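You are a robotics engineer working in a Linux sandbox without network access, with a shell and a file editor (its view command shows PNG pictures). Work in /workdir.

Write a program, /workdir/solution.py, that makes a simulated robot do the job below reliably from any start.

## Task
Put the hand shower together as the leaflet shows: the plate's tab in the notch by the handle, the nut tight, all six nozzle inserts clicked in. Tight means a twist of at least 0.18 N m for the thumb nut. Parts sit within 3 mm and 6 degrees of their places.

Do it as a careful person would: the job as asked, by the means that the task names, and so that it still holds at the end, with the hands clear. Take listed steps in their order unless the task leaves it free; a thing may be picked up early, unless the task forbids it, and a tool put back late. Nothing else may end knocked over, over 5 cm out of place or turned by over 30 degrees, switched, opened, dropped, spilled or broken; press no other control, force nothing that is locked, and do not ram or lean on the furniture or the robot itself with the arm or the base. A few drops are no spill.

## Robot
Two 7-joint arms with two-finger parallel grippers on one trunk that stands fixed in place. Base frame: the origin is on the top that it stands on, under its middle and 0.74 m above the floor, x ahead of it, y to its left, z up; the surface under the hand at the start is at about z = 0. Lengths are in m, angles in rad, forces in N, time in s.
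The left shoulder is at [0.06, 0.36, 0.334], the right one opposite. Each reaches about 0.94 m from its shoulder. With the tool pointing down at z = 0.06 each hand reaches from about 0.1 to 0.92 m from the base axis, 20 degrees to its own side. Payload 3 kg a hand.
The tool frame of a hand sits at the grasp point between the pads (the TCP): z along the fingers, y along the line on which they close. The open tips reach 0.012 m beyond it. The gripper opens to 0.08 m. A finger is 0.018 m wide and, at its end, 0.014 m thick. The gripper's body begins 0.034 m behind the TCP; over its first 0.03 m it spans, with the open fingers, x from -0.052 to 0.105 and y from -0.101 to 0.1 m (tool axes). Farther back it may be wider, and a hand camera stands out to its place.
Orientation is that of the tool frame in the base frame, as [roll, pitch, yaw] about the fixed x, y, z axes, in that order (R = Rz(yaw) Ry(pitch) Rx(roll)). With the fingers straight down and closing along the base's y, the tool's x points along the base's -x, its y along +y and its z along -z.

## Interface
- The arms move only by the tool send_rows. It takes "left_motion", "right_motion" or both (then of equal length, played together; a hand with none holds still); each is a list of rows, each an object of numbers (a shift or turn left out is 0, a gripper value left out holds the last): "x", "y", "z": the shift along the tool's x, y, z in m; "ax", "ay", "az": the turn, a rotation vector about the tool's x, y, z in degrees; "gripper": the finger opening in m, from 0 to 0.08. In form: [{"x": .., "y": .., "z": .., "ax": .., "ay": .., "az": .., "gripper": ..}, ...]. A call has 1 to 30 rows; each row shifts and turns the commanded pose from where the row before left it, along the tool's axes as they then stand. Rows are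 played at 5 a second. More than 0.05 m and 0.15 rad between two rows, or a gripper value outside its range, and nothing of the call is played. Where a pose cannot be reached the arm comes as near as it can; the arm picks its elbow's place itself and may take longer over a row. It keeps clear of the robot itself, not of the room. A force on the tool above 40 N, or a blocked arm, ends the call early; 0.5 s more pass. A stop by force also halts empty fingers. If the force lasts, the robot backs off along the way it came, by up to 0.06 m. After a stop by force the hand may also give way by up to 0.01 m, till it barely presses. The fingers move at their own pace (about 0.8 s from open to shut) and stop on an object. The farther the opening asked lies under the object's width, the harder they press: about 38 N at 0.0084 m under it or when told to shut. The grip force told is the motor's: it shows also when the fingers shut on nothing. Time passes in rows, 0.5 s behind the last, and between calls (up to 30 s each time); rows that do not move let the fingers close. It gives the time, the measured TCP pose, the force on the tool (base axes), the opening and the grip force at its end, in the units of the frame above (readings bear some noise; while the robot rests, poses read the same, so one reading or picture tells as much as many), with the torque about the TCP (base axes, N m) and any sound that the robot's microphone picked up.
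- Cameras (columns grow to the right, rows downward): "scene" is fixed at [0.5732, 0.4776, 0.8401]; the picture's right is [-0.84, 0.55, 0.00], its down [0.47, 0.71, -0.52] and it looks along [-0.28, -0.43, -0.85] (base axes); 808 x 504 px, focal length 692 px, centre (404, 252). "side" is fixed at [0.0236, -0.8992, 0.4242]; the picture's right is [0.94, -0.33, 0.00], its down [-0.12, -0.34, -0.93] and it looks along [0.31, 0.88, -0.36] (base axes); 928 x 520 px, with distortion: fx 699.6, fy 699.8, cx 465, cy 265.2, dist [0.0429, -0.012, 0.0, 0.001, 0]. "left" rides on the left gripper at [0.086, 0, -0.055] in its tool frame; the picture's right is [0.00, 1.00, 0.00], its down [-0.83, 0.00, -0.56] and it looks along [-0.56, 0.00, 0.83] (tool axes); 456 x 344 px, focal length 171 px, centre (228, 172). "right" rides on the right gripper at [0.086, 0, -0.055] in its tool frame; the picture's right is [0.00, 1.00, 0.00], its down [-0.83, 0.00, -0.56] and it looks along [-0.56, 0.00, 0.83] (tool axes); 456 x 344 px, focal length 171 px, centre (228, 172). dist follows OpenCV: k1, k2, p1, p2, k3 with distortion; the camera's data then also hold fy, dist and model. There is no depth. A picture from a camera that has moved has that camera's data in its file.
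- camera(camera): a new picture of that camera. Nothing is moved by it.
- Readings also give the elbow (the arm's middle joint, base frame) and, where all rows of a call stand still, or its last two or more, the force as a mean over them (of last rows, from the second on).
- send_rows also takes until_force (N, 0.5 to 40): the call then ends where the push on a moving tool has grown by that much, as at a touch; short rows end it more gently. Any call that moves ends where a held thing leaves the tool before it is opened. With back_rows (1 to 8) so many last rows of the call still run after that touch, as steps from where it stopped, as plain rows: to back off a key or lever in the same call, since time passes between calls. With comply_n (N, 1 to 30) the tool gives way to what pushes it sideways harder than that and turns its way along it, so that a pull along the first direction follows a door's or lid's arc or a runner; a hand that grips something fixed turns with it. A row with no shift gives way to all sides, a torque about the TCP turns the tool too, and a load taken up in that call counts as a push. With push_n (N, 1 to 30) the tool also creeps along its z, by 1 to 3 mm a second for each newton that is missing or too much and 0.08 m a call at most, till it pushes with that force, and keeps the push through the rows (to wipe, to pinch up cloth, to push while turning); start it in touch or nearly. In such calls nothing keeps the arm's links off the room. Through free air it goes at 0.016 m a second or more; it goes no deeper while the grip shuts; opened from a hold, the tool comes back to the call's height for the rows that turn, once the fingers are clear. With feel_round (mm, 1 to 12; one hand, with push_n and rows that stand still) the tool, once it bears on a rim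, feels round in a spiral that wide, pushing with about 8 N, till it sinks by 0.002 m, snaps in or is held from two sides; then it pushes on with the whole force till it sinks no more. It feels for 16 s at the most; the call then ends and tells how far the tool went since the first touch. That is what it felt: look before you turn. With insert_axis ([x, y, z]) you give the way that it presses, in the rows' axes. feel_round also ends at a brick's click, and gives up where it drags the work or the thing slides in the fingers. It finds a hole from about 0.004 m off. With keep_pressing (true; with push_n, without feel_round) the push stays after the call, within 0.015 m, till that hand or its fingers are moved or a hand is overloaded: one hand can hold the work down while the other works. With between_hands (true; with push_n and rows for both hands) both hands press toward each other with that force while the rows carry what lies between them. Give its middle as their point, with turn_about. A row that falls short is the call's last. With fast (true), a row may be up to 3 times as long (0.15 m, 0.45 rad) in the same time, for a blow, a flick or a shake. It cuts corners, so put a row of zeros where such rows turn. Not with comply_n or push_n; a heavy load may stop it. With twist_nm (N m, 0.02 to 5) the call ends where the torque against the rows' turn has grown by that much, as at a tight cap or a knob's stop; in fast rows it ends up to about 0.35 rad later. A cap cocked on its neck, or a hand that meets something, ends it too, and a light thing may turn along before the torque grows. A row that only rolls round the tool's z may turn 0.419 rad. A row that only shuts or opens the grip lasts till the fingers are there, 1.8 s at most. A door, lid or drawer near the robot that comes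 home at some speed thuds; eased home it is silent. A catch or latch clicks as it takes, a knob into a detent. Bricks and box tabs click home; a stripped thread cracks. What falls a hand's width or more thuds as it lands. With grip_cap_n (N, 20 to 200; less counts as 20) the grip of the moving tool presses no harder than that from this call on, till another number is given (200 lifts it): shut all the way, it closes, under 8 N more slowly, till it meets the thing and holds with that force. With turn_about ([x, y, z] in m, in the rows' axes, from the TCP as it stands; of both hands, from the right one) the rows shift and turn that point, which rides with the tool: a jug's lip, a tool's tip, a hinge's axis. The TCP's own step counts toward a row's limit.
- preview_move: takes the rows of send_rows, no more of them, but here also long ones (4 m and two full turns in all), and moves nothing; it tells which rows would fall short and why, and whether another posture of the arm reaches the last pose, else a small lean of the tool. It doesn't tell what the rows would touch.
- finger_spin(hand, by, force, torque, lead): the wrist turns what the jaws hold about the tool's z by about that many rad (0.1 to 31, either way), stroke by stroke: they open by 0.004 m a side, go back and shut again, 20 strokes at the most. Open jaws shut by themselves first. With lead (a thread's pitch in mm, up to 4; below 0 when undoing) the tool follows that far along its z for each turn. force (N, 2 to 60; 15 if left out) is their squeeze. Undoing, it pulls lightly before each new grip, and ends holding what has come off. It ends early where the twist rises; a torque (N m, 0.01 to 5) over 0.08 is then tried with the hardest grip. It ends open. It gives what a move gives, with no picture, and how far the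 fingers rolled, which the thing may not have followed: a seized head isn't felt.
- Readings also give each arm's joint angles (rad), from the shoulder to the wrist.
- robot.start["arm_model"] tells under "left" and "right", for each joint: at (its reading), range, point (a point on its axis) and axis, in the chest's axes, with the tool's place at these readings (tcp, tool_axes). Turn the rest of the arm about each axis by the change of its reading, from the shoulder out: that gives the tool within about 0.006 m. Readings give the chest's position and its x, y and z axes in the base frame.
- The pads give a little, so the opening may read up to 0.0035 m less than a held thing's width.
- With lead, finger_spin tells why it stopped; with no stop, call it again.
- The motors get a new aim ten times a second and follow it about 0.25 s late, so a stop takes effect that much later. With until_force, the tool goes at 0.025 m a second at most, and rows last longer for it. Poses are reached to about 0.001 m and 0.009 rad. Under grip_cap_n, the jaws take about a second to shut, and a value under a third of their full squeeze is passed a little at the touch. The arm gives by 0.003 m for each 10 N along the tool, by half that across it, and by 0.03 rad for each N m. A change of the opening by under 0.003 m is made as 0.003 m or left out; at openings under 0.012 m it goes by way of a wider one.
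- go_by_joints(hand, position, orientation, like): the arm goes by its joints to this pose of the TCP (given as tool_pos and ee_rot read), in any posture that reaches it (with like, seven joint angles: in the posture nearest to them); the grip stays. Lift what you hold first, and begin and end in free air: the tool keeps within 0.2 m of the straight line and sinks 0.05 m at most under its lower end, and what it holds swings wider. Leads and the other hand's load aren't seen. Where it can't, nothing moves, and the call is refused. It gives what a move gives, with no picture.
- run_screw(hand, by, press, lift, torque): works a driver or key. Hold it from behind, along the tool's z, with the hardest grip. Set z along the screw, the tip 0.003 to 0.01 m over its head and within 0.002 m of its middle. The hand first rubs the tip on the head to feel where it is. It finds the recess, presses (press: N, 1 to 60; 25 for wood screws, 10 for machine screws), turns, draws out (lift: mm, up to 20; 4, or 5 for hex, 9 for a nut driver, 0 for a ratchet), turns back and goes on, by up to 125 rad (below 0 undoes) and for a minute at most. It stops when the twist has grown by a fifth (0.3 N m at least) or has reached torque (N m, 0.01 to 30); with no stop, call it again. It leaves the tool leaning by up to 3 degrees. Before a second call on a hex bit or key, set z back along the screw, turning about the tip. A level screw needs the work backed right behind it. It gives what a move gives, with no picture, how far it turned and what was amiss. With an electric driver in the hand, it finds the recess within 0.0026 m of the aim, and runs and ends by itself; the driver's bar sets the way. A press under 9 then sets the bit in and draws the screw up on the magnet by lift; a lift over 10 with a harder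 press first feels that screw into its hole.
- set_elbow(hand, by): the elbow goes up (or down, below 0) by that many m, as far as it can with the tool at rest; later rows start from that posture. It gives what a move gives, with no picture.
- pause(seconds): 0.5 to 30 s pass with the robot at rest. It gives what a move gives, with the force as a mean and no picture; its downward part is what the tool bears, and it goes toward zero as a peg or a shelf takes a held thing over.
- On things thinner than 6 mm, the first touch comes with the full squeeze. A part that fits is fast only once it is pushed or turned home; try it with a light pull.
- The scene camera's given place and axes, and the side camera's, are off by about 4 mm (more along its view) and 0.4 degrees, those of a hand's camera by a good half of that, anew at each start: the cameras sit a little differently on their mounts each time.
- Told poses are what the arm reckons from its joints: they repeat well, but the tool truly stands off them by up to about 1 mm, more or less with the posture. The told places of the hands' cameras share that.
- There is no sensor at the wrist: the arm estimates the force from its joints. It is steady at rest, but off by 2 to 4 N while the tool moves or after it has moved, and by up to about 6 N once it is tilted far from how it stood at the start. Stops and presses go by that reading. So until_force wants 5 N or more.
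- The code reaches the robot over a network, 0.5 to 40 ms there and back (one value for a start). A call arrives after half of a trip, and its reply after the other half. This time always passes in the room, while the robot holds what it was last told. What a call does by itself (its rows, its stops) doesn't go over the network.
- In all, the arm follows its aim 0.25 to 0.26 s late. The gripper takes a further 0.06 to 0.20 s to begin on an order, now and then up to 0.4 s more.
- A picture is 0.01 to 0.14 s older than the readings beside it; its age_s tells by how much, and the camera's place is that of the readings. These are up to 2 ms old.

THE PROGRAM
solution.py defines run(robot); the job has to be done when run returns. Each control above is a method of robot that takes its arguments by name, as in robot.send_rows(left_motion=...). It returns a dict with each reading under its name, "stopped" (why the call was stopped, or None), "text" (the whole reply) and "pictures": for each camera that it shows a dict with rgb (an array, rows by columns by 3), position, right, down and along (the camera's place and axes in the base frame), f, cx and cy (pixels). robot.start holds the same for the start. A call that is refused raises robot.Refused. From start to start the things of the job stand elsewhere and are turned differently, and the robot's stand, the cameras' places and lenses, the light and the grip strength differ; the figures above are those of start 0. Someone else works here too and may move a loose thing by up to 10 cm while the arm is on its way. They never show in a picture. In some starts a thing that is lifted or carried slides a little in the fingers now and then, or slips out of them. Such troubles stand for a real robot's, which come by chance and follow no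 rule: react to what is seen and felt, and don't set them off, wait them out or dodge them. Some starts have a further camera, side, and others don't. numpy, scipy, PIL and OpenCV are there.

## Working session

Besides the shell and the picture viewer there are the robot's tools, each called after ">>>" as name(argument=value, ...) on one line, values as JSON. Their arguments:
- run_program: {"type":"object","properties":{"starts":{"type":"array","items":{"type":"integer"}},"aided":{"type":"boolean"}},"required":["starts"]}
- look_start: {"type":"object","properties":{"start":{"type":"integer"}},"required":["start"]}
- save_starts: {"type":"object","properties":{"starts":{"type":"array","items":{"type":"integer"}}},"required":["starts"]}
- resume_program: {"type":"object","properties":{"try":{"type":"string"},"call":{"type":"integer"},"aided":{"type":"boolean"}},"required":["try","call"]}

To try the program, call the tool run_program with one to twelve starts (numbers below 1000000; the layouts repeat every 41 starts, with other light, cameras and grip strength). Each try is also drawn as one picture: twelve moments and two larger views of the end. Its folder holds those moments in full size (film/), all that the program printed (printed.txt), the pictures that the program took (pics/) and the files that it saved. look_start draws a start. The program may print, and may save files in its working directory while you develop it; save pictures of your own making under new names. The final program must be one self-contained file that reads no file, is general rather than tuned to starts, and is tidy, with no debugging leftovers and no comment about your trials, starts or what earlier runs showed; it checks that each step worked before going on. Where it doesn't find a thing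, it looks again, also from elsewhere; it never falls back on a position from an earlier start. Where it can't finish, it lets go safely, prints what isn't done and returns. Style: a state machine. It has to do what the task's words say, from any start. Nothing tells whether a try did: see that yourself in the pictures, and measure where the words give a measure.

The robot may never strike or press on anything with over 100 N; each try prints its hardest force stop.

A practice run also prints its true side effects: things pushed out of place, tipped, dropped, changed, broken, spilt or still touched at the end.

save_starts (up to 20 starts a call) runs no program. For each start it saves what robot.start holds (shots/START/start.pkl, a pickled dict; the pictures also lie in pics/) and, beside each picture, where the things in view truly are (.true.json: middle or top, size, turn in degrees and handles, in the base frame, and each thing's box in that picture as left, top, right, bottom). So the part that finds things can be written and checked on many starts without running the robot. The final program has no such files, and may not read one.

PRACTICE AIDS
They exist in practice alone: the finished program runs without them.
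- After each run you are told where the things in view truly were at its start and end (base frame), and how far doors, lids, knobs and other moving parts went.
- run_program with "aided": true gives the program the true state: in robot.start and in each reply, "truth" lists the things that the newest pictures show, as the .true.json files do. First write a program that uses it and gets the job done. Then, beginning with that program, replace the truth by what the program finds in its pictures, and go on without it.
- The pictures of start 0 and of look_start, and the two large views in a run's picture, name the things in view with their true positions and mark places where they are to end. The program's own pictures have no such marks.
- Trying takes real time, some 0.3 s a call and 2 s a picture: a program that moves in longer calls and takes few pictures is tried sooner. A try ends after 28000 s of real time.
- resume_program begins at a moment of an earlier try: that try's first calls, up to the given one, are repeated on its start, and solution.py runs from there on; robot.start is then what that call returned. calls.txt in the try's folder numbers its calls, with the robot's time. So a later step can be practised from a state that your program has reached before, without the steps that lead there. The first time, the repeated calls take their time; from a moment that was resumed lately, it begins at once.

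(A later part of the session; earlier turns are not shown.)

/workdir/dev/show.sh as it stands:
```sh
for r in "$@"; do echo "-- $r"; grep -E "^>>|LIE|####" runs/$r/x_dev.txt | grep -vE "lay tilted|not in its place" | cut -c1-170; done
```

>>> run_program(starts=[12,20], aided=true)

```text
start 12: the program ran to its end; ended at 518 s after 464 calls; force stops 0; side effects: none; picture: runs/032_start12/film.png
truly, at the start (base frame, m): shower body middle [0.216, -0.274, 0.028], turned -89.0 degrees; flow disc middle [0.164, -0.09, 0.005], turned -59.0 degrees; rotor middle [0.325, 0.055, 0.006], turned -91.0 degrees; face plate middle [0.372, -0.092, 0.01], turned -43.0 degrees; spray ring middle [0.294, 0.129, 0.004], turned -117.0 degrees; nozzle insert middle [0.349, -0.425, 0.015], turned -90.0 degrees; nozzle insert middle [0.349, -0.48, 0.015], turned -90.0 degrees; nozzle insert middle [0.349, -0.535, 0.015], turned -90.0 degrees; nozzle insert middle [0.401, -0.425, 0.015], turned -90.0 degrees; nozzle insert middle [0.401, -0.48, 0.015], turned -90.0 degrees; nozzle insert middle [0.401, -0.535, 0.015], turned -90.0 degrees; thumb nut middle [0.155, -0.455, 0.006], turned -53.0 degrees; leaflet middle [0.597, -0.292, 0.133], turned -94.0 degrees
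truly, at the end (base frame, m): shower body middle [0.167, -0.309, 0.028], turned -102.0 degrees; flow disc middle [0.216, -0.214, 0.039], turned -56.0 degrees; rotor middle [0.325, 0.055, 0.006], turned -91.0 degrees; face plate middle [0.372, -0.092, 0.01], turned -43.0 degrees; spray ring middle [0.294, 0.129, 0.004], turned -117.0 degrees; nozzle insert middle [0.349, -0.425, 0.015], turned -90.0 degrees; nozzle insert middle [0.349, -0.48, 0.015], turned -90.0 degrees; nozzle insert middle [0.349, -0.535, 0.015], turned -90.0 degrees; nozzle insert middle [0.401, -0.425, 0.015], turned -90.0 degrees; nozzle insert middle [0.401, -0.48, 0.015], turned -90.0 degrees; nozzle insert middle [0.401, -0.535, 0.015], turned -90.0 degrees; thumb nut middle [0.114, -0.492, 0.006], turned 29.0 degrees
Not done: flow disc, rotor, face plate, spray ring, thumb nut, nozzle insert, nozzle insert, nozzle insert, nozzle insert, nozzle insert, nozzle insert

start 20: the program ran to its end; ended at 1300 s after 961 calls; force stops 0; side effects: none; picture: runs/032_start20/film.png
truly, at the start (base frame, m): shower body middle [0.22, -0.237, 0.028], turned -70.0 degrees; flow disc middle [0.102, -0.009, 0.005], turned -71.0 degrees; rotor middle [0.181, 0.058, 0.006], turned -62.0 degrees; face plate middle [0.346, 0.035, 0.01], turned -76.0 degrees; spray ring middle [0.393, 0.197, 0.004], turned -69.0 degrees; nozzle insert middle [0.349, -0.325, 0.015], turned -90.0 degrees; nozzle insert middle [0.349, -0.38, 0.015], turned -90.0 degrees; nozzle insert middle [0.349, -0.435, 0.015], turned -90.0 degrees; nozzle insert middle [0.401, -0.325, 0.015], turned -90.0 degrees; nozzle insert middle [0.401, -0.38, 0.015], turned -90.0 degrees; nozzle insert middle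 [0.401, -0.435, 0.015], turned -90.0 degrees; thumb nut middle [0.252, -0.49, 0.006], turned -58.0 degrees; leaflet middle [0.573, -0.111, 0.133], turned -100.0 degrees
truly, at the end (base frame, m): shower body middle [0.232, -0.195, 0.028], turned -67.0 degrees; flow disc middle [0.203, -0.128, 0.017], turned 72.0 degrees; rotor middle [0.221, -0.094, 0.023], turned -48.0 degrees; face plate middle [0.346, 0.035, 0.01], turned -76.0 degrees; spray ring middle [0.393, 0.197, 0.004], turned -69.0 degrees; nozzle insert middle [0.349, -0.325, 0.015], turned -90.0 degrees; nozzle insert middle [0.349, -0.38, 0.015], turned -90.0 degrees; nozzle insert middle [0.349, -0.435, 0.015], turned -90.0 degrees; nozzle insert middle [0.401, -0.325, 0.015], turned -90.0 degrees; nozzle insert middle [0.401, -0.38, 0.015], turned -90.0 degrees; nozzle insert middle [0.401, -0.435, 0.015], turned -90.0 degrees; thumb nut middle [0.252, -0.49, 0.006], turned -58.0 degrees
Not done: rotor, face plate, spray ring, thumb nut, nozzle insert, nozzle insert, nozzle insert, nozzle insert, nozzle insert, nozzle insert
```

```bash
cd /workdir; dev/show.sh 032_start12 032_start20 | sed -E 's/ reach [0-9.]+ score//; s/fetch_stray: //' | head -90
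```

```text
-- 032_start12
>> put_on_stud: the left arm finds no way there
#### drop 2 of flow disc r=0.022 z=0.121
   LIE 13+4 blue 0.87 at [ 242 -188   27] tilt 31 yaw -152 | true off [-2  1  1] tilt 153 from head 28
   LIE grasp heading -152 lean 0 off [ 17.  -0. -12.] radial 26
>> no grip on the flow disc: the fingers are 0.008 apart
   LIE 18+4 blue 0.84 at [ 244 -181   27] tilt 29 yaw -133 | true off [-2  1  1] tilt 153 from head 29
   LIE grasp heading -30 lean 0 off [ 6.  0. -4.] radial 39
>> no grip on the flow disc: the fingers are 0.021 apart
   LIE 23+3 blue 0.75 at [ 238 -178   37] tilt 79 yaw -123 | true off [-1 -2  2] tilt 104 from head 42
   LIE grasp heading 15 lean 0 off [ 0.  0. -4.] radial 60
>> no grip on the flow disc: the fingers are 0.018 apart
   LIE 31+4 blue 0.72 at [ 227 -187   38] tilt 86 yaw -74 | true off [0 1 1] tilt 90 from head 42
   LIE grasp heading 106 lean 0 off [17.  0. -4.] radial 105
>> no grip on the flow disc: the fingers are 0.000 apart
   LIE 36+4 blue 0.72 at [ 231 -194   37] tilt 87 yaw -74 | true off [0 1 2] tilt 90 from head 42
   LIE grasp heading 106 lean 0 off [17.  0. -4.] radial 105
>> no grip on the flow disc: the fingers are 0.000 apart
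   LIE 41+4 blue 0.71 at [ 234 -198   37] tilt 85 yaw 103 | true off [ 0 -2  2] tilt 90 from head 42
   LIE grasp heading -30 lean 0 off [ 0.  0. -4.] radial 104
>> no grip on the flow disc: the fingers are 0.018 apart
   LIE 49+3 blue 0.70 at [ 238 -210   36] tilt 70 yaw -123 | true off [1 3 3] tilt 90 from head 41
   LIE grasp heading 57 lean 0 off [17. -0. -4.] radial 57
>> the fingers do not get round the flow disc
   LIE 53+3 blue 0.66 at [ 238 -204   36] tilt 87 yaw 55 | true off [ 1 -4  3] tilt 90 from head 40
   LIE grasp heading 55 lean 0 off [17.  0. -4.] radial 61
>> no grip on the flow disc: the fingers are 0.000 apart
   LIE 57+3 blue 0.73 at [ 230 -208   38] tilt 87 yaw -119 | true off [-1  1  1] tilt 90 from head 41
   LIE grasp heading -60 lean 0 off [ 0.  0. -4.] radial 63
>> no grip on the flow disc: the fingers are 0.018 apart
   LIE 61+2 blue 0.70 at [ 226 -216   37] tilt 85 yaw -153 | true off [1 1 2] tilt 90 from head 41
   LIE grasp heading 27 lean 0 off [17.  0. -4.] radial 27
>> no grip on the flow disc: the fingers are 0.000 apart
   LIE 75+3 blue 0.62 at [ 221 -215   47] tilt 73 yaw -138 | true off [-5  1 -8] tilt 90 from head 41
>> Not done: flow disc, rotor, face plate, spray ring, thumb nut, nozzle insert, nozzle insert, nozzle insert, nozzle insert, nozzle insert, nozzle insert
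-- 032_start20
#### drop 1 of flow disc r=0.010 z=0.103
   LIE 15+4 blue 0.90 at [ 170 -151   28] tilt 29 yaw -44 | true off [1 1 0] tilt 153 from head 30
   LIE grasp heading 75 lean 0 off [ 6.  0. -4.] radial 141
>> no grip on the flow disc: the fingers are 0.017 apart
   LIE 20+4 blue 0.70 at [ 172 -162   38] tilt 79 yaw 163 | true off [2 0 1] tilt 89 from head 41
   LIE grasp heading 163 lean 0 off [17. -0. -4.] radial 171
>> the fingers do not get round the flow disc
   LIE 25+4 blue 0.69 at [ 174 -162   37] tilt 85 yaw -10 | true off [0 0 2] tilt 90 from head 41
   LIE grasp heading -60 lean 0 off [ 0.  0. -4.] radial 170
>> no grip on the flow disc: the fingers are 0.022 apart
   LIE 30+4 blue 0.72 at [ 173 -168   38] tilt 85 yaw -171 | true off [3 2 1] tilt 90 from head 40
   LIE grasp heading -171 lean 0 off [17. -0. -4.] radial -164
>> no grip on the flow disc: the fingers are 0.000 apart
   LIE 35+4 blue 0.74 at [ 179 -170   38] tilt 84 yaw -168 | true off [2 1 1] tilt 90 from head 41
   LIE grasp heading -168 lean 0 off [17.  0. -4.] radial -168
>> no grip on the flow disc: the fingers are 0.000 apart
   LIE 40+4 blue 0.74 at [ 183 -168   39] tilt 87 yaw -171 | true off [2 2 0] tilt 90 from head 41
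   LIE grasp heading -45 lean 0 off [ 0.  0. -4.] radial -170
>> no grip on the flow disc: the fingers are 0.024 apart
   LIE 45+4 blue 0.74 at [ 182 -172   37] tilt 78 yaw -152 | true off [3 2 2] tilt 90 from head 40
   LIE grasp heading -152 lean 0 off [17. -0. -4.] radial -154
>> no grip on the flow disc: the fingers are 0.000 apart
   LIE 50+4 blue 0.71 at [ 184 -163   38] tilt 82 yaw -160 | true off [3 1 1] tilt 90 from head 40
   LIE grasp heading -160 lean 0 off [17. -0. -4.] radial -160
>> no grip on the flow disc: the fingers are 0.000 apart
   LIE 55+4 blue 0.74 at [ 187 -160   37] tilt 80 yaw -165 | true off [4 2 2] tilt 90 from head 40
   LIE grasp heading -30 lean 0 off [ 0.  0. -4.] radial -164
>> no grip on the flow disc: the fingers are 0.023 apart
   LIE 60+4 blue 0.72 at [ 188 -164   39] tilt 88 yaw -131 | true off [3 1 0] tilt 90 from head 41
   LIE grasp heading 49 lean 0 off [ 0.  0. -9.] radial -137
   LIE 64+4 blue 0.79 at [302 251  26] tilt 83 yaw -167 | true off [1 0 1] tilt 90 from head 394
   LIE grasp heading -90 lean 0 off [ 0.  0. -4.] radial 78
>> no grip on the flow disc: the fingers are 0.009 apart
   LIE 68+4 blue 0.82 at [302 252  26] tilt 88 yaw -1 | true off [-1  1  1] tilt 90 from head 396
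   LIE grasp heading 179 lean 52 off [ 3. -0. -6.] radial 78
   LIE 72+4 blue 0.99 at [301 252   5] tilt 2 yaw 144 | true off [0 0 0] tilt 180 from head 395
#### drop 2 of flow disc r=0.008 z=0.123
   LIE 82+4 blue 0.88 at [ 249 -131   28] tilt 30 yaw -166 | true off [0 1 0] tilt 26 from head 30
   LIE grasp heading 75 lean 0 off [ 6. -0. -4.] radial 5
>> no grip on the flow disc: the fingers are 0.017 apart
   LIE 87+4 blue 0.72 at [ 245 -140   38] tilt 82 yaw -22 | true off [-4  1  1] tilt 90 from head 42
   LIE grasp heading -22 lean 0 off [ 0.  0. -9.] radial -21
   LIE 91+4 blue 0.86 at [304 257  26] tilt 89 yaw 120 | true off [0 0 1] tilt 90 from head 394
   LIE grasp heading -60 lean 0 off [ 0.  0. -4.] radial 75
   LIE 95+4 blue 0.83 at [299 249  27] tilt 90 yaw -60 | true off [0 1 0] tilt 90 from head 386
   LIE grasp heading 120 lean 52 off [ 3.  0. -6.] radial 75
   LIE 99+4 blue 0.99 at [300 253   5] tilt 2 yaw 125 | true off [1 0 0] tilt 180 from head 389
>> flow disc fitted
#### drop 1 of rotor r=0.034 z=0.136
   LIE 112+4 orange 0.57 at [ 369 -311   10] tilt 24 yaw 40 | true off [-148  220   13] tilt 23 from head 38
   LIE 116+4 orange 0.60 at [ 372 -313   12] tilt 23 yaw 101 | true off [-151  222   11] tilt 23 from head 38
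   LIE 121+4 orange 0.77 at [221 -90  20] tilt 11 yaw -112 | true off [ 0 -1  3] tilt 23 from head 38
   LIE grasp heading -120 lean 0 off [13.  0. -5.] radial 61
>> the fingers do not get round the rotor
```

```bash
cd /workdir; ls; ls src runs | head -100; wc -l src/*.py; cat dev/mk.sh
```

```text
__pycache__
dev
pics
runs
shots
solution.py
src
src_v023
src_v029
start0
runs:
002_start1
005_start1
006_start13
007_start1
008_start1
009_start1
010_start1
011_start1
012_start1
013_start1
014_start1
015_start1
016_start1
017_start13
018_start13
019_start1
020_start1
021_start1
022_start0
022_start13
022_start22
022_start7
023_start13
023_start2
023_start22
023_start3
024_start10
024_start2
024_start22
024_start4
024_start5
024_start6
024_start8
024_start9
025_start8
026_start8
027_start10
027_start6
027_start9
028_start9
029_start11
029_start12
029_start14
029_start15
029_start16
029_start17
029_start18
029_start19
029_start20
029_start21
029_start23
029_start24
030_start12
030_start20
031_start12
031_start20
032_start12
032_start20

src:
a_motion.py
b_stub.py
b_vision.py
c_arm.py
d_job.py
t_drop.py
t_ins.py
t_plan.py
t_state.py
t_stress.py
t_tamper.py
z_dev.py
  320 src/a_motion.py
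   29 src/b_stub.py
  308 src/b_vision.py
  155 src/c_arm.py
  664 src/d_job.py
   57 src/t_drop.py
   55 src/t_ins.py
    2 src/t_plan.py
   23 src/t_state.py
   33 src/t_stress.py
   16 src/t_tamper.py
  125 src/z_dev.py
 1787 total
#!/bin/bash
# mk.sh dev|final [extra]
cd /workdir/src
case $1 in
 dev) cat a_motion.py b_vision.py c_arm.py d_job.py z_dev.py $2 > ../solution.py;;
 final) cat a_motion.py b_vision.py c_arm.py d_job.py > ../solution.py;;
esac
python3 -m py_compile ../solution.py
```

```bash
cd /workdir; cat src/a_motion.py src/b_vision.py
```

```text
"""Put the hand shower together with two arms and their hand cameras.

The left hand stacks the flow disc, rotor, face plate and spray ring on the body's stud and slides
the body to where both arms reach it. The right hand hands the thumb nut over and holds the handle
while the left screws the nut down, then clicks the six inserts in. Lengths are in m, angles in rad.
"""
import re
from collections import namedtuple
from contextlib import suppress
from dataclasses import dataclass
from itertools import product

import cv2
import numpy as np
from scipy.ndimage import gaussian_filter, map_coordinates
from scipy.optimize import least_squares
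from scipy.spatial.transform import Rotation

UP = np.array([0.0, 0.0, 1.0])


class Setback(Exception):
    """A step did not work; the state machine decides what to try next."""


class OutOfReach(Setback):
    """No clear posture of the arm does the move."""


# ------------------------------------------------------------------------------------ geometry

def turn(axis, angle):
    """Rotation matrices about the x (0), y (1) or z (2) axis, for one angle or an array of them."""
    angle = np.asarray(angle, float)
    i, j = (axis + 1) % 3, (axis + 2) % 3
    matrix = np.zeros(angle.shape + (3, 3))
    matrix[..., axis, axis] = 1
    matrix[..., i, i] = matrix[..., j, j] = np.cos(angle)
    matrix[..., j, i], matrix[..., i, j] = np.sin(angle), -np.sin(angle)
    return matrix


def ray(angle):
    """Level unit vectors at these angles from the x axis."""
    angle = np.asarray(angle, float)
    return np.stack([np.cos(angle), np.sin(angle), np.zeros_like(angle)], -1)


def bearing(vector):
    return np.arctan2(vector[1], vector[0])


def wrap(angle):
    return (angle + np.pi) % (2 * np.pi) - np.pi


def at_height(point, z):
    return np.array([point[0], point[1], z])


def apart(a, b):
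    """Level distance between two points."""
    return np.hypot(a[0] - b[0], a[1] - b[1])


def pointing_down(heading, lean=0.0):
    """Tool axes with the camera on the side of heading; a positive lean lifts the camera."""
    return turn(2, heading) @ np.diag([1.0, -1.0, -1.0]) @ turn(1, lean)


def heading_and_lean(axes):
    return bearing(axes[:, 0]), np.arcsin(axes[2, 0])


def raised(pose, height):
    return pose[0] + height * UP, pose[1]


def backed(pose, distance):
    return pose[0] - distance * pose[1][:, 2], pose[1]


def between(a, b, share):
    """The pose that lies this share of the way from pose a to pose b."""
    swing = Rotation.from_matrix(a[1].T @ b[1]).as_rotvec()
    return a[0] + share * (b[0] - a[0]), a[1] @ Rotation.from_rotvec(share * swing).as_matrix()


def gap(a, b):
    """Distance and angle between two poses."""
    return np.linalg.norm(b[0] - a[0]), Rotation.from_matrix(a[1].T @ b[1]).magnitude()


class Box(namedtuple('Box', 'centre half axes', defaults=[np.eye(3)])):
    def distance(self, points):
        out = np.abs((points - self.centre) @ self.axes) - self.half
        return np.linalg.norm(np.maximum(out, 0), axis=-1) + np.minimum(out.max(-1), 0)


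class Post(namedtuple('Post', 'centre radius foot top bore', defaults=[-1])):
    """An upright cylinder, hollow if it has a bore."""

    def distance(self, points):
        out = np.hypot(points[..., 0] - self.centre[0], points[..., 1] - self.centre[1])
        side = np.maximum(out - self.radius, self.bore - out)
        ends = np.maximum(self.foot - points[..., 2], points[..., 2] - self.top)
        return np.hypot(np.maximum(side, 0), np.maximum(ends, 0)) + np.minimum(np.maximum(side, ends), 0)


# Walls, the shelf over the table, and the robot's mast with its foot and clamp.
FIXTURES = [
    Box((1.22, 0, 0), (0.5, 2, 2)), Box((0, 1.1, 0), (2, 0.5, 2)), Box((0, -1.4, 0), (2, 0.5, 2)),
    Box((0.95, 0, 1.14), (0.5, 2, 0.5)),
    Post((0, 0), 0.052, 0, 0.055), Post((0, 0), 0.035, 0, 0.13),
    Box((0, 0, 0.097), (0.083, 0.023, 0.011)),
    Box((-0.08, 0, 0.37), (0.02, 0.02, 0.28), turn(1, -0.32)),
]


# ---------------------------------------------------------------------------------- kinematics

JOINT_AXES = (2, 1, 2, 1, 2, 1, 2)
LINKS = np.array([[0, 0, 0], [0, 0, 0], [0.0825, 0, 0.316], [-0.0825, 0, 0.384], [0, 0, 0],
                  [-0.088, 0, 0], [0, 0, 0.207]])
JOINT_SIGNS = {'right': np.ones(7), 'left': np.array([-1.0, 1, -1, 1, -1, 1, -1])}
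# Balls that cover an arm: link, place from the link's far end, radius.
BALLS = (
    [(1, (0, y, 0), 0.062) for y in (-0.07, 0.07)] + [(1, (0, 0, z), 0.062) for z in (0.1, 0.19)]
    + [(2, (-0.06, 0, -0.05), 0.06)] + [(2, (0, y, 0), 0.06) for y in (-0.05, 0.05)]
    + [(3, (0, 0, z), 0.058) for z in (-0.29, -0.21)]
    + [(4, (0, y, z), r) for y in (-0.055, 0.055) for z, r in ((-0.11, 0.045), (0, 0.055))]
    + [(5, (0, 0, z), 0.049) for z in (-0.01, 0.04)]
    + [(6, (0, 0, -0.125), 0.046), (6, (-0.056, 0, -0.122), 0.03)]
    + [(6, (0, y, -0.066), 0.032) for y in (-0.07, -0.035, 0, 0.035, 0.07)]
    + [(6, (0, y, -0.095), 0.032) for y in (-0.07, 0.07)]
    + [(6, (0.05, 0, -0.08), 0.016), (6, (0.088, 0, -0.058), 0.019)])


def chain(shoulder, q):
    """Far ends and axes of the seven links, for postures q of shape (n, 7)."""
    end, axes, links = shoulder, np.eye(3), []
    for joint, (axis, link) in enumerate(zip(JOINT_AXES, LINKS)):
        axes = axes @ turn(axis, q[:, joint])
        end = end + axes @ link
        links.append((end, axes))
    return links


def postures(shoulder, limits, point, axes):
    """The postures that put the tool at this pose, found along a sweep of the last joint."""
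    q7 = np.tile(np.arange(*limits[6], 0.02), 4)
    wrist_branch = np.repeat([1, 1, -1, -1], len(q7) // 4)
    shoulder_branch = np.repeat([1, -1, 1, -1], len(q7) // 4)
    link6 = axes @ turn(2, -q7)
    span = point - axes @ LINKS[6] - link6 @ LINKS[5] - shoulder
    upper, fore = np.linalg.norm(LINKS[2:4], axis=1)
    with np.errstate(invalid='ignore'):
        q4 = np.arccos(((span ** 2).sum(1) - upper ** 2 - fore ** 2) / (2 * upper * fore))
        q4 += np.arcsin(LINKS[2, 0] / upper) - np.arcsin(LINKS[3, 0] / fore)
        span4 = turn(1, -q4) @ LINKS[2] + LINKS[3]
        span6 = np.einsum('nji,nj->ni', link6, span)
        q6 = np.arctan2(-span6[:, 0], span6[:, 2])
        q6 += wrist_branch * np.arccos(span4[:, 2] / np.hypot(span6[:, 0], span6[:, 2]))
        q6 = wrap(q6 - 1.5) + 1.5
        span5 = np.einsum('nij,nj->ni', turn(1, q6), span6) * np.sign(span4[:, :1])
        q5 = -np.arctan2(span5[:, 1], span5[:, 0])
        link3 = link6 @ turn(1, -q6) @ turn(2, -q5) @ turn(1, -q4)
        q2 = shoulder_branch * np.arccos(np.clip(link3[:, 2, 2], -1, 1))
        link3 = link3 * shoulder_branch[:, None, None]
        q = np.stack([np.arctan2(link3[:, 1, 2], link3[:, 0, 2]), q2,
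                      np.arctan2(link3[:, 2, 1], -link3[:, 2, 0]), q4, q5, q6, q7], 1)
    return q[((q > limits[:, 0]) & (q < limits[:, 1])).all(1)]


def follow(shoulder, q, points, axes):
    """Postures near q that put the tool at the given poses, and by how much they miss them."""
    for _ in range(4):
        links = chain(shoulder, q)
        tool, tool_axes = links[-1]
        error = np.hstack([points - tool, 0.5 * np.cross(tool_axes, axes, axis=1).sum(2)])
        jacobian = np.empty((len(q), 6, 7))
        for joint, axis in enumerate(JOINT_AXES):
            direction = links[joint][1][:, :, axis]
            jacobian[:, :3, joint] = np.cross(direction, tool - links[max(joint - 1, 0)][0])
            jacobian[:, 3:, joint] = direction
        pull = np.linalg.solve(jacobian @ jacobian.transpose(0, 2, 1) + 1e-4 * np.eye(6), error[..., None])
        q = q + (jacobian.transpose(0, 2, 1) @ pull)[..., 0]
    return q, np.linalg.norm(error, axis=1)


class Planner:
    """Chooses postures for one arm, and joint paths between them that keep clear of the room."""

    TRAVEL_FLOOR = 0.06     # between places the arm stays above all that lies on the table
    TRAVEL_GAP = 0.02
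    OWN_GAP = 0.034         # the robot keeps its wrist this far from its shoulder

    def __init__(self, hand, model):
        self.shoulder = np.array(model['point'][1]) + 0.334 * UP
        self.limits = np.sort(np.array(model['range']) * JOINT_SIGNS[hand][:, None], axis=1)
        self.limits[1, 0] = -1.15           # leaning farther back, the arm folds onto itself
        self.limits[6] += (0.2, -0.2)       # at the last joint's stop the elbow would swing out
        self.base = [Post(self.shoulder, 0.09, 0, 0.06), Post(self.shoulder, 0.114, 0.055, 0.1),
                     Post(self.shoulder, 0.058, 0, 0.38)]
        self.obstacles = []
        self.other_arm = np.empty((0, 3)), np.empty(0)
        self.opening = 0.08
        self.load_radius = 0.0
        self.random = np.random.default_rng(0)

    def tool_pose(self, q):
        point, axes = chain(self.shoulder, q[None])[-1]
        return point[0], axes[0]

    def balls(self, q, with_load=True):
        """Centres (n, balls, 3) and radii of the balls round the arm, its fingers and its load."""
        half = self.opening / 2
        balls = BALLS + [(6, (0, side * (half + out), z), radius) for side in (-1, 1)
                         for out, z, radius in ((0, 0.005, 0.005), (0.007, 0, 0.01), (0.016, -0.022, 0.012))]
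        if with_load and self.load_radius > 0.02:
            balls += [(6, (self.load_radius - 0.01) * ray(a), 0.01) for a in np.arange(8) * np.pi / 4]
        links = chain(self.shoulder, q)
        centres = np.stack([links[k][0] + links[k][1] @ np.array(place) for k, place, _ in balls], 1)
        return centres, np.array([radius for _, _, radius in balls])

    def clearance(self, q, with_load=True):
        """For each posture, the least gap to an obstacle and the height of its lowest point."""
        centres, radii = self.balls(q, with_load)
        gaps = np.min([obstacle.distance(centres) for obstacle in self.obstacles], axis=0)
        outer = [k for k, ball in enumerate(BALLS) if ball[0] >= 4][0]
        own = [post.distance(centres[:, outer:]) for post in self.base]
        own += [np.linalg.norm(centres[:, outer:] - centres[:, [k]], axis=2) - radii[k] - self.OWN_GAP for k in range(3)]
        gaps[:, outer:] = np.min([gaps[:, outer:], *own], axis=0)
        for centre, radius in zip(*self.other_arm):
            gaps = np.minimum(gaps, np.linalg.norm(centres - centre, axis=2) - radius - 0.018)
        return (gaps - radii).min(1), (centres[..., 2] - radii).min(1)

    def slack(self, q):
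        """How far each joint is from its nearer stop."""
        return np.minimum(q - self.limits[:, 0], self.limits[:, 1] - q)

    def strain(self, q):
        return (0.04 / np.maximum(self.slack(q), 0.005)).sum(1) + 0.3 * q[:, 2] ** 2

    def rank(self, routes, q_now):
        """{route number: (cost, first posture)} for the routes that the arm can follow.

        A route is a list of tool poses, joined by straight moves; all have equally many.
        """
        numbers, entries = [], []
        for number, route in enumerate(routes):
            q = postures(self.shoulder, self.limits, *route[0])
            q = q[(np.abs(q[:, 0]) < 2.4) & (np.abs(q[:, 2]) < 2.0)]
            for family in (q[np.abs(q[:, 4]) < 1.5], q[np.abs(q[:, 4]) >= 1.5]):
                cost = self.strain(family) + 0.3 * np.abs(family - q_now).max(1, initial=0)
                best = family[np.argsort(cost)[[k * k for k in range(16) if k * k < len(cost)]]]
                numbers += [number] * len(best)
                entries += list(best)
        if not entries:
            return {}
        numbers, entries = np.array(numbers), np.array(entries)
        q, strain = entries, self.strain(entries)
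        room, height = self.clearance(q)
        good = height > self.TRAVEL_FLOOR
        for leg in range(1, len(routes[0])):
            for share in (1 / 3, 2 / 3, 1):
                poses = [between(route[leg - 1], route[leg], share) for route in routes]
                q, miss = follow(self.shoulder, q, *(np.array(part)[numbers] for part in zip(*poses)))
                gaps, height = self.clearance(q, with_load=False)
                good &= (miss < 0.002) & (height > 0.001) & (self.slack(q).min(1) > 0.04)
                room, strain = np.minimum(room, gaps), np.maximum(strain, self.strain(q))
        good &= room > 0.001
        cost = strain + 0.3 * np.abs(entries - q_now).max(1) + 2 * np.maximum(1 - room / 0.035, 0) ** 2
        ranked = {}
        for k in np.argsort(cost):
            if good[k]:
                ranked.setdefault(numbers[k], (cost[k], entries[k]))
        return ranked

    def path(self, start, goal):
        """Postures from start to goal with clear straight joint moves between them."""
        ends = np.array([start, goal])
        end_room, end_height = self.clearance(ends)

        def clear(a, b):
            q = np.linspace(a, b, 2 + int(np.abs(b - a).max() / 0.04))
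            away = 0.03 * np.abs(q[:, None] - ends).max(2) - 0.004
            room, height = self.clearance(q)
            return ((room > np.minimum((end_room + away).min(1), self.TRAVEL_GAP))
                    & (height > np.minimum((end_height + away).min(1), self.TRAVEL_FLOOR))
                    & (chain(self.shoulder, q)[-1][1][:, 2, 2] < -0.5)).all()

        if clear(start, goal):
            return [start, goal]
        trees = [[[start]], [[goal]]]
        for attempt in range(1500):
            grown, other = trees[attempt % 2], trees[1 - attempt % 2]
            aim = start + self.random.uniform(-0.2, 1.2) * (goal - start) + self.random.normal(0, 0.45, 7)
            aim = np.clip(aim, self.limits[:, 0] + 0.06, self.limits[:, 1] - 0.06)
            branch = min(grown, key=lambda b: np.abs(b[-1] - aim).sum())
            tip = branch[-1] + (aim - branch[-1]) * min(1, 0.5 / np.abs(aim - branch[-1]).max())
            if clear(branch[-1], tip):
                grown.append(branch + [tip])
                nearest = min(other, key=lambda b: np.abs(b[-1] - tip).sum())
                if clear(tip, nearest[-1]):
                    way = branch + [tip] + nearest[::-1]
                    return self.shorten(way[::-1] if attempt % 2 else way, clear)
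        raise OutOfReach('no clear path')

    def shorten(self, way, clear):
        """Leave out the corners of a path, or pull them in, as far as it stays clear."""
        for share in (1, 0.5, 1, 0.5, 0.25, 1, 0.25):
            k = 1
            while k < len(way) - 1:
                corner = way[k] + share * ((way[k - 1] + way[k + 1]) / 2 - way[k])
                if clear(way[k - 1], corner) and clear(corner, way[k + 1]):
                    way[k:k + 1] = [] if share == 1 else [corner]
                    k -= share == 1
                k += 1
        return way


# --------------------------------------------------------------------------------------- parts

Place = namedtuple('Place', 'point yaw')    # the middle of a thing's foot, and where it points
# How a dropped part lies: its middle, the height of its lowest point, its tilt and which way that goes.
< truncated lines 327-369 >
...[Mark('spot', circle(0.002, top, holes[:, None], 4).reshape(-1, 3)),
                  Mark('white', HOLE_CIRCLE * ray(HOLE_ANGLES + np.pi / 6) + top * UP),
                  Mark('dark', circle(0.002, top, 0.058 * ray(0), 6)), *pointers])


HOLE_ANGLES = np.radians([30, 90, 150, 210, 270, 330])
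HOLE_CIRCLE = 0.038
HANDLE_WIDTH = 0.026
HANDLE = Mark('not table', np.linspace((0.07, 0, 0.024), (0.12, 0, 0.024), 12))
BODY_SHAPE = Shape([Mark('not table', circle(0.051, 0.035)), Mark('table', circle(0.062, 0.035)),
                    Mark('warm', np.linspace((0, 0, 0.035), (0, 0, 0.056), 4))],
                   [Edge(PLAIN, (0.0563, 0.034)), Edge(-LIGHT, (0.0043, 0.0125), centre=0.042 * ray(0))],
                   [HANDLE])
LEAFLET_MARKS = [Mark('not table', np.linspace((0.01, -0.2, 0.02), (0.01, 0.2, 0.02), 21)),
                 Mark('table', np.linspace((-0.012, -0.2, 0), (-0.012, 0.2, 0), 21))] + [
    Mark(look, np.linspace((0.005, side * y, 0.01), (0.03, side * y, 0.057), 4))
    for side in (-1, 1) for look, y in (('not table', 0.198), ('table', 0.222))]

DISC = Part(
    'flow disc', 0.027, 0.009, 0.053, 0.0143, 0.057, 0.012, 'blue', rims((0.0265, 0.004), (0.0265, -0.004)),
    Shape([Mark('blue', circle(0.0245, 0.009)), Mark('blue', circle(0.012, 0.009)), Mark('table', circle(0.034, 0.005))],
          [Edge(BLUE + 0.5 * LIGHT, (0.027, 0.008))]))
ROTOR = Part(
    'rotor', 0.014, 0.012, 0.027, 0.0143, 0.057, 0.021, 'orange', rims((0.0134, 0.0055), (0.0134, -0.0055)),
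    Shape([Mark('orange', circle(0.0105, 0.012)), Mark('table', circle(0.022, 0.006))],
          [Edge(-BLUE, (0.0138, 0.012), (0.0138, 0.001))]))
PLATE = Part(
    'face plate', 0.058, 0.019, 0.028, 0.0235, 0.057, 0.030, 'white', rims((0.055, -0.01), (0.05, -0.01)),
    plate_shape(0.01, range(6)), plate_shape(0.01, range(6)).pointers)
RING = Part(
    'spray ring', 0.0203, 0.008, 0.040, 0.0143, 0.057, 0.040, 'dark', rims((0.0195, 0.0035), (0.0195, -0.0035)),
    Shape([Mark('dark', circle(0.0175, 0.006)), Mark('table', circle(0.006, 0.004)), Mark('table', circle(0.028, 0.004))],
          [Edge(PLAIN, (0.0203, 0.008), (0.0203, 0)), Edge(-PLAIN, (0.0148, 0), (0.0148, 0.008))]))
NUT = Part(
    'thumb nut', 0.017, 0.012, 0.033, 0.0143, 0.058, 0.049, 'thing', rims((0.015, 0.005), (0.016, -0.005)),
    Shape([Mark('grey', circle(0.003, 0.012)), Mark('grey', circle(0.012, 0.012)), Mark('table', circle(0.024, 0.008))],
          [Edge(LIGHT + 0.5 * PLAIN, (0.0151, 0.0115), (0.0166, 0.009))]),
    [Mark('not warm', circle(0.002, 0.008))])
INSERT = Part(
    'nozzle insert', 0.01, 0.017, 0.0185, 0.021, 0.042, 0.032, 'thing',
    rims((0.0096, 0.004), (0.0096, -0.004), (0.0056, -0.012)),
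    Shape([Mark('grey', circle(0.003, 0.017)), Mark('grey', circle(0.007, 0.015)), Mark('warm', circle(0.017, 0.01))],
          [Edge(BLUE, (0.0098, 0.017), (0.0098, 0.009))]),
    [Mark('spot', circle(0.008, 0.016))])
INSERT_FOOT = 0.006     # as the inserts stand in their board


def blob(part):
    """A loose description of a part, however it lies on the table."""
    core = np.concatenate([circle(share * part.radius, 0.01) for share in ((0.85,) if part is RING else (0.3, 0.7))])
    return Shape([Mark(part.look, core), Mark(f'not {part.look}', circle(part.radius + 0.013, 0.008))], [])


def leaflet_box(foot):
    """The leaning leaflet and the space behind it; till it is found, all that it might take up."""
    point, yaw = foot or Place(np.array([0.41, -0.12, 0]), 0.0)
    axes = turn(2, yaw) @ turn(1, 0.484)
    return Box(point + axes @ (0.1, 0, 0.15), (0.1, 0.21 if foot else 0.42, 0.152), axes)


# -------------------------------------------------------------------------------------- vision

CAMERA = np.array([0.086, 0, -0.055])       # in the tool frame
FINGER_ROW, PLATE_ROW = 208, 120            # the fingers, or a held plate, hide the picture from here down
GOOD_MATCH = 0.55


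def ramp(values, none, full):
    return np.clip((values - none) / (full - none), 0, 1)


def grid(centre, reach, step):
    """Level points up to reach from the centre."""
    steps = np.arange(-reach, reach + step / 2, step)
    offsets = np.stack(np.meshgrid(steps, steps, [0]), -1).reshape(-1, 3)
    return centre + offsets[np.linalg.norm(offsets, axis=1) < reach + step / 2]


class View:
    """A hand camera's picture, with its colours taken relative to the table's."""

    def __init__(self, picture, mount, load=None):
        self.picture, self.mount = picture, mount
        self.last_row = PLATE_ROW if load is PLATE else FINGER_ROW
        rgb = picture['rgb'].astype(np.float32) + 6
        red, green, blue = np.log(cv2.GaussianBlur(rgb, (0, 0), 0.8)).transpose(2, 0, 1)
        tints = np.stack([(red + green + blue) / 3, green - (red + blue) / 2, blue - red], -1)
        greenest = np.percentile(tints[:FINGER_ROW, :, 1], 90)
        table = np.median(tints[np.abs(tints[..., 1] - greenest) < 0.05], axis=0)
        light, greener, bluer = (tints - table).transpose(2, 0, 1)
        neutral = table - (0, 0.135, 0.07)
        self.rgb = rgb / np.exp(neutral @ [[1, 1, 1], [-1 / 3, 2 / 3, -1 / 3], [-1 / 2, 0, 1 / 2]])
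        untinted = ramp(np.abs(bluer), 0.45, 0.25)
        plain = ramp(greener, -0.04, -0.09)
        darker = cv2.morphologyEx(light, cv2.MORPH_BLACKHAT, np.ones((41, 41)))
        self.looks = {'table': (1 - plain) * untinted, 'spot': ramp(darker, 0.1, 0.25),
                      'blue': ramp(bluer, 0.2, 0.5), 'warm': ramp(bluer, -0.2, -0.4), 'orange': ramp(bluer, -0.5, -0.9),
                      'white': plain * untinted * ramp(light, 0.05, 0.3),
                      'grey': plain * untinted * ramp(light, -0.4, -0.2),
                      'dark': ramp(greener, -0.02, -0.07) * ramp(light, 0.35, 0.1), 'thing': plain * untinted}
        self.looks.update({f'not {name}': 1 - look for name, look in self.looks.items()})

    def project(self, points, mount=None):
        """Pixel columns and rows of points in the base frame."""
        picture, mount = self.picture, self.mount if mount is None else mount
        told_axes = np.array([picture['right'], picture['down'], picture['along']]).T
        seen = ((points - picture['position']) @ told_axes - mount[:3]) @ Rotation.from_rotvec(mount[3:]).as_matrix()
        centre = np.array([picture['cx'], picture['cy']]) - 0.5
        return centre + picture['f'] * seen[..., :2] / np.maximum(seen[..., 2:], 1e-3)

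    def shows(self, pixels):
        return ((pixels > 0) & (pixels < (self.rgb.shape[1] - 1, self.last_row))).all(-1)

    def match(self, marks, points, yaws=0.0, unseen=0.4):
        """How well each mark is met (0 to 1) by a thing at these points and yaws."""
        scores = []
        for look, spots in marks:
            pixels = self.project(points[..., None, :] + spots @ turn(2, -np.asarray(yaws)))
            shown = self.shows(pixels)
            columns, rows = np.moveaxis(np.where(shown[..., None], pixels + 0.5, 0).astype(int), -1, 0)
            scores.append(np.where(shown, self.looks[look][rows, columns], unseen).mean(-1))
        return np.array(scores)

    def find(self, shape, points, most=1, yaw=None):
        """(score, place) for the best matches among these points. A known yaw stands in for unseen pointers."""
        scores, found = self.match(shape.marks, points), []
        merit = scores.min(0) + scores.mean(0)
        swings, unseen = (np.arange(-180, 180), 0.4) if yaw is None else (np.arange(-25, 26), 0.9)
        for _ in range(most + 2):
            best = np.argmax(merit)
            if merit[best] < 2 * GOOD_MATCH:
                break
            merit[np.linalg.norm(points - points[best], axis=1) < 0.025] = 0
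            place = self.refine([edge for edge in shape.edges if not edge.centre.any()], Place(points[best], yaw or 0.0))
            if place and shape.pointers:
                yaws = place.yaw + np.radians(swings)
                pointing = gaussian_filter(self.match(shape.pointers, place.point, yaws, unseen).mean(0), 2)
                place = self.refine(shape.edges, Place(place.point, yaws[np.argmax(pointing - 1e-4 * np.abs(swings))]))
            if place:
                score = min([*self.match(shape.marks, *place), *self.match(shape.pointers, *place, unseen)])
                found.append((score, place))
        return sorted([match for match in found if match[0] > GOOD_MATCH], key=lambda match: -match[0])[:most]

    def outline(self, edges, place, window):
        """Trace edges to a fraction of a pixel, up to window pixels from where place puts them.

        Gives their points in the thing's frame, the pixels at which they show, and the normals there.
        """
        point, axes = place.point, turn(2, place.yaw)
        steps = np.arange(-window - 2, window + 2.01, 0.1)
        traces = []
        for colour, far, near, centre in edges:
            outward = circle(1, 0, count=int(np.clip(far[0] * 3000, 16, 96)))
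            facing = outward @ ((self.picture['position'] - point) @ axes - centre) > far[0]
            radius, z = np.where(facing[:, None], near or far, far).T[:, :, None]
            rim = centre + radius * outward + z * UP
            pixels = self.project(point + rim @ axes.T)
            along = self.project(point + (rim + 1e-4 * np.cross(UP, outward)) @ axes.T) - pixels
            normals = along[:, ::-1] * (-1, 1) / np.linalg.norm(along, axis=1, keepdims=True)
            lines = pixels[:, None] + steps[:, None] * normals[:, None]
            profiles = map_coordinates(self.rgb @ colour, lines.T[::-1], order=1, mode='nearest').T
            fall = -10 * gaussian_filter(profiles, (0.7, 7), order=(0, 1), mode=('wrap', 'nearest'))[:, 20:-20]
            best = fall.argmax(1)
            sharp = (fall.max(1) > 0.06) & (best > 0) & (best < fall.shape[1] - 1) & self.shows(pixels)
            traces.append((rim[sharp], (pixels + steps[20 + best, None] * normals)[sharp], normals[sharp]))
        return [np.concatenate(part) for part in zip(*traces)]

    def misses(self, outline, place, mount=None):
        """By how many pixels a thing at this place misses a traced outline."""
        rim, pixels, normals = outline
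        return ((self.project(place.point + rim @ turn(2, -place.yaw), mount) - pixels) * normals).sum(1)

    def refine(self, edges, place):
        """The place that fits these edges best, or None where too little of them shows."""
        scale = self.picture['f'] / np.linalg.norm(place.point - self.picture['position'])
        for window in (max(3, 0.008 * scale), 3, 2.5) if edges else ():
            outline, start = self.outline(edges, place, window), place
            if len(outline[0]) < 12:
                return None
            change = least_squares(lambda x: np.append(self.misses(outline, nudged(start, x)), 0.1 * x),
                                   np.zeros(3), loss='soft_l1', f_scale=0.15 * window).x
            place = nudged(start, change)
        return place


def nudged(place, change):
    """A place shifted by so many mm along x and y, and turned by so many degrees."""
    return Place(place.point + (change[0] / 1000, change[1] / 1000, 0), place.yaw + np.radians(change[2]))


def sight(view, shape, guess, reach):
    """The place of a thing that is up to reach from where it is thought to be, or None."""
    found = view.find(shape, grid(guess.point, reach, 0.002), yaw=guess.yaw)
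    return found[0][1] if found else None


def scan(views, shape, foot=0.0, most=1, keep_off=()):
    """The places of such things anywhere in these views, the clearest first."""
    found = []
    for view in views:
        points = grid(at_height(view.picture['position'], foot), 0.33, 0.003)
        for obstacle in keep_off:
            points = points[obstacle.distance(points) > 0.006]
        found += view.find(shape, points, most)
    places = []
    for _, place in sorted(found, key=lambda match: -match[0]):
        if all(apart(place.point, other.point) > 0.025 for other in places):
            places.append(place)
    return places[:most]


def how_it_lies(views, part, look, near, reach, keep_off):
    """How a dropped part lies up to reach from a point, such that it fills its outline in all views.

    Many guesses are drawn, and new ones ever closer round the best of them.
    """
    random = np.random.default_rng(0)
    halo = circle(part.radius + 0.007, part.rims[:, 2].mean(), count=16)
    guesses = random.uniform((-reach, -reach, 0, 0, -np.pi), (reach, reach, 0.065, np.pi, np.pi), (30000, 5))
    for spread in np.geomspace(1, 0.03, 20):
        middles, axes = at_height(near, 0) + guesses[:, :3], turn(1, -guesses[:, 3]) @ turn(2, -guesses[:, 4])
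        marks = [Mark(look, part.rims @ axes), Mark(f'not {look}', halo @ axes)]
        scores = np.mean([(0.7, 0.3) @ view.match(marks, middles) for view in views], axis=0)
        points = middles[:, None] + marks[0].points
        depths = np.max([-points[..., 2], *(-solid.distance(points) for solid in keep_off)], axis=0)
        scores -= 30 * np.maximum(depths.max(1) - 0.001, 0)
        best = np.argsort(-scores)[:200]
        guesses = np.repeat(guesses[best], 15, axis=0)
        guesses += spread * random.normal(0, (0.005, 0.005, 0.005, 0.4, 0.4), guesses.shape)
    axis = axes[best[0], 2] * (1 if part is INSERT else np.sign(axes[best[0], 2, 2]))
    return Lie(scores[best[0]], middles[best[0]], points[best[0], :, 2].min(), np.arccos(axis[2]), bearing(axis))


def find_leaflet(views):
    """The middle of the leaflet's foot, which faces the robot from the far side of the table."""
    x, y, yaws = np.mgrid[0.38:0.62:0.008, -0.45:0.25:0.012, -0.3:0.31:0.05].reshape(3, -1)
    points = np.stack([x, y, 0 * x], 1)
    scores = sum(view.match(LEAFLET_MARKS, points, yaws) - 0.4 for view in views)
    best = np.argmax(scores[:2].sum(0) + 0.3 * scores[2:].sum(0))
    return Place(points[best], yaws[best]) if scores[:2, best].min() > 0.4 else None


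def fit_mount(views, shape, places):
    """How the camera sits off its told place, from views of one thing; and that thing's place."""
    usual, start = np.array([0.0023, 0.0023, 0.005, 0.0044, 0.0044, 0.0044]), places[0]
    guess = np.append(views[-1].mount / usual, np.zeros(3))

    def misses(x):
        return np.concatenate([0.5 * x[:6]] + [view.misses(outline, nudged(start, x[6:]), usual * x[:6])
                                               for view, outline in zip(views, outlines)])

    for window in (4, 2, 1.5):
        outlines = [view.outline(shape.edges, place, window) for view, place in zip(views, places)]
        guess = least_squares(misses, guess, loss='soft_l1', f_scale=0.3).x
        places = [nudged(start, guess[6:])] * len(views)
        for view in views:
            view.mount = usual * guess[:6]
    if np.median(np.abs(misses(guess))) > 0.5:
        raise Setback('the views do not agree')
    return usual * guess[:6], places[0]
```

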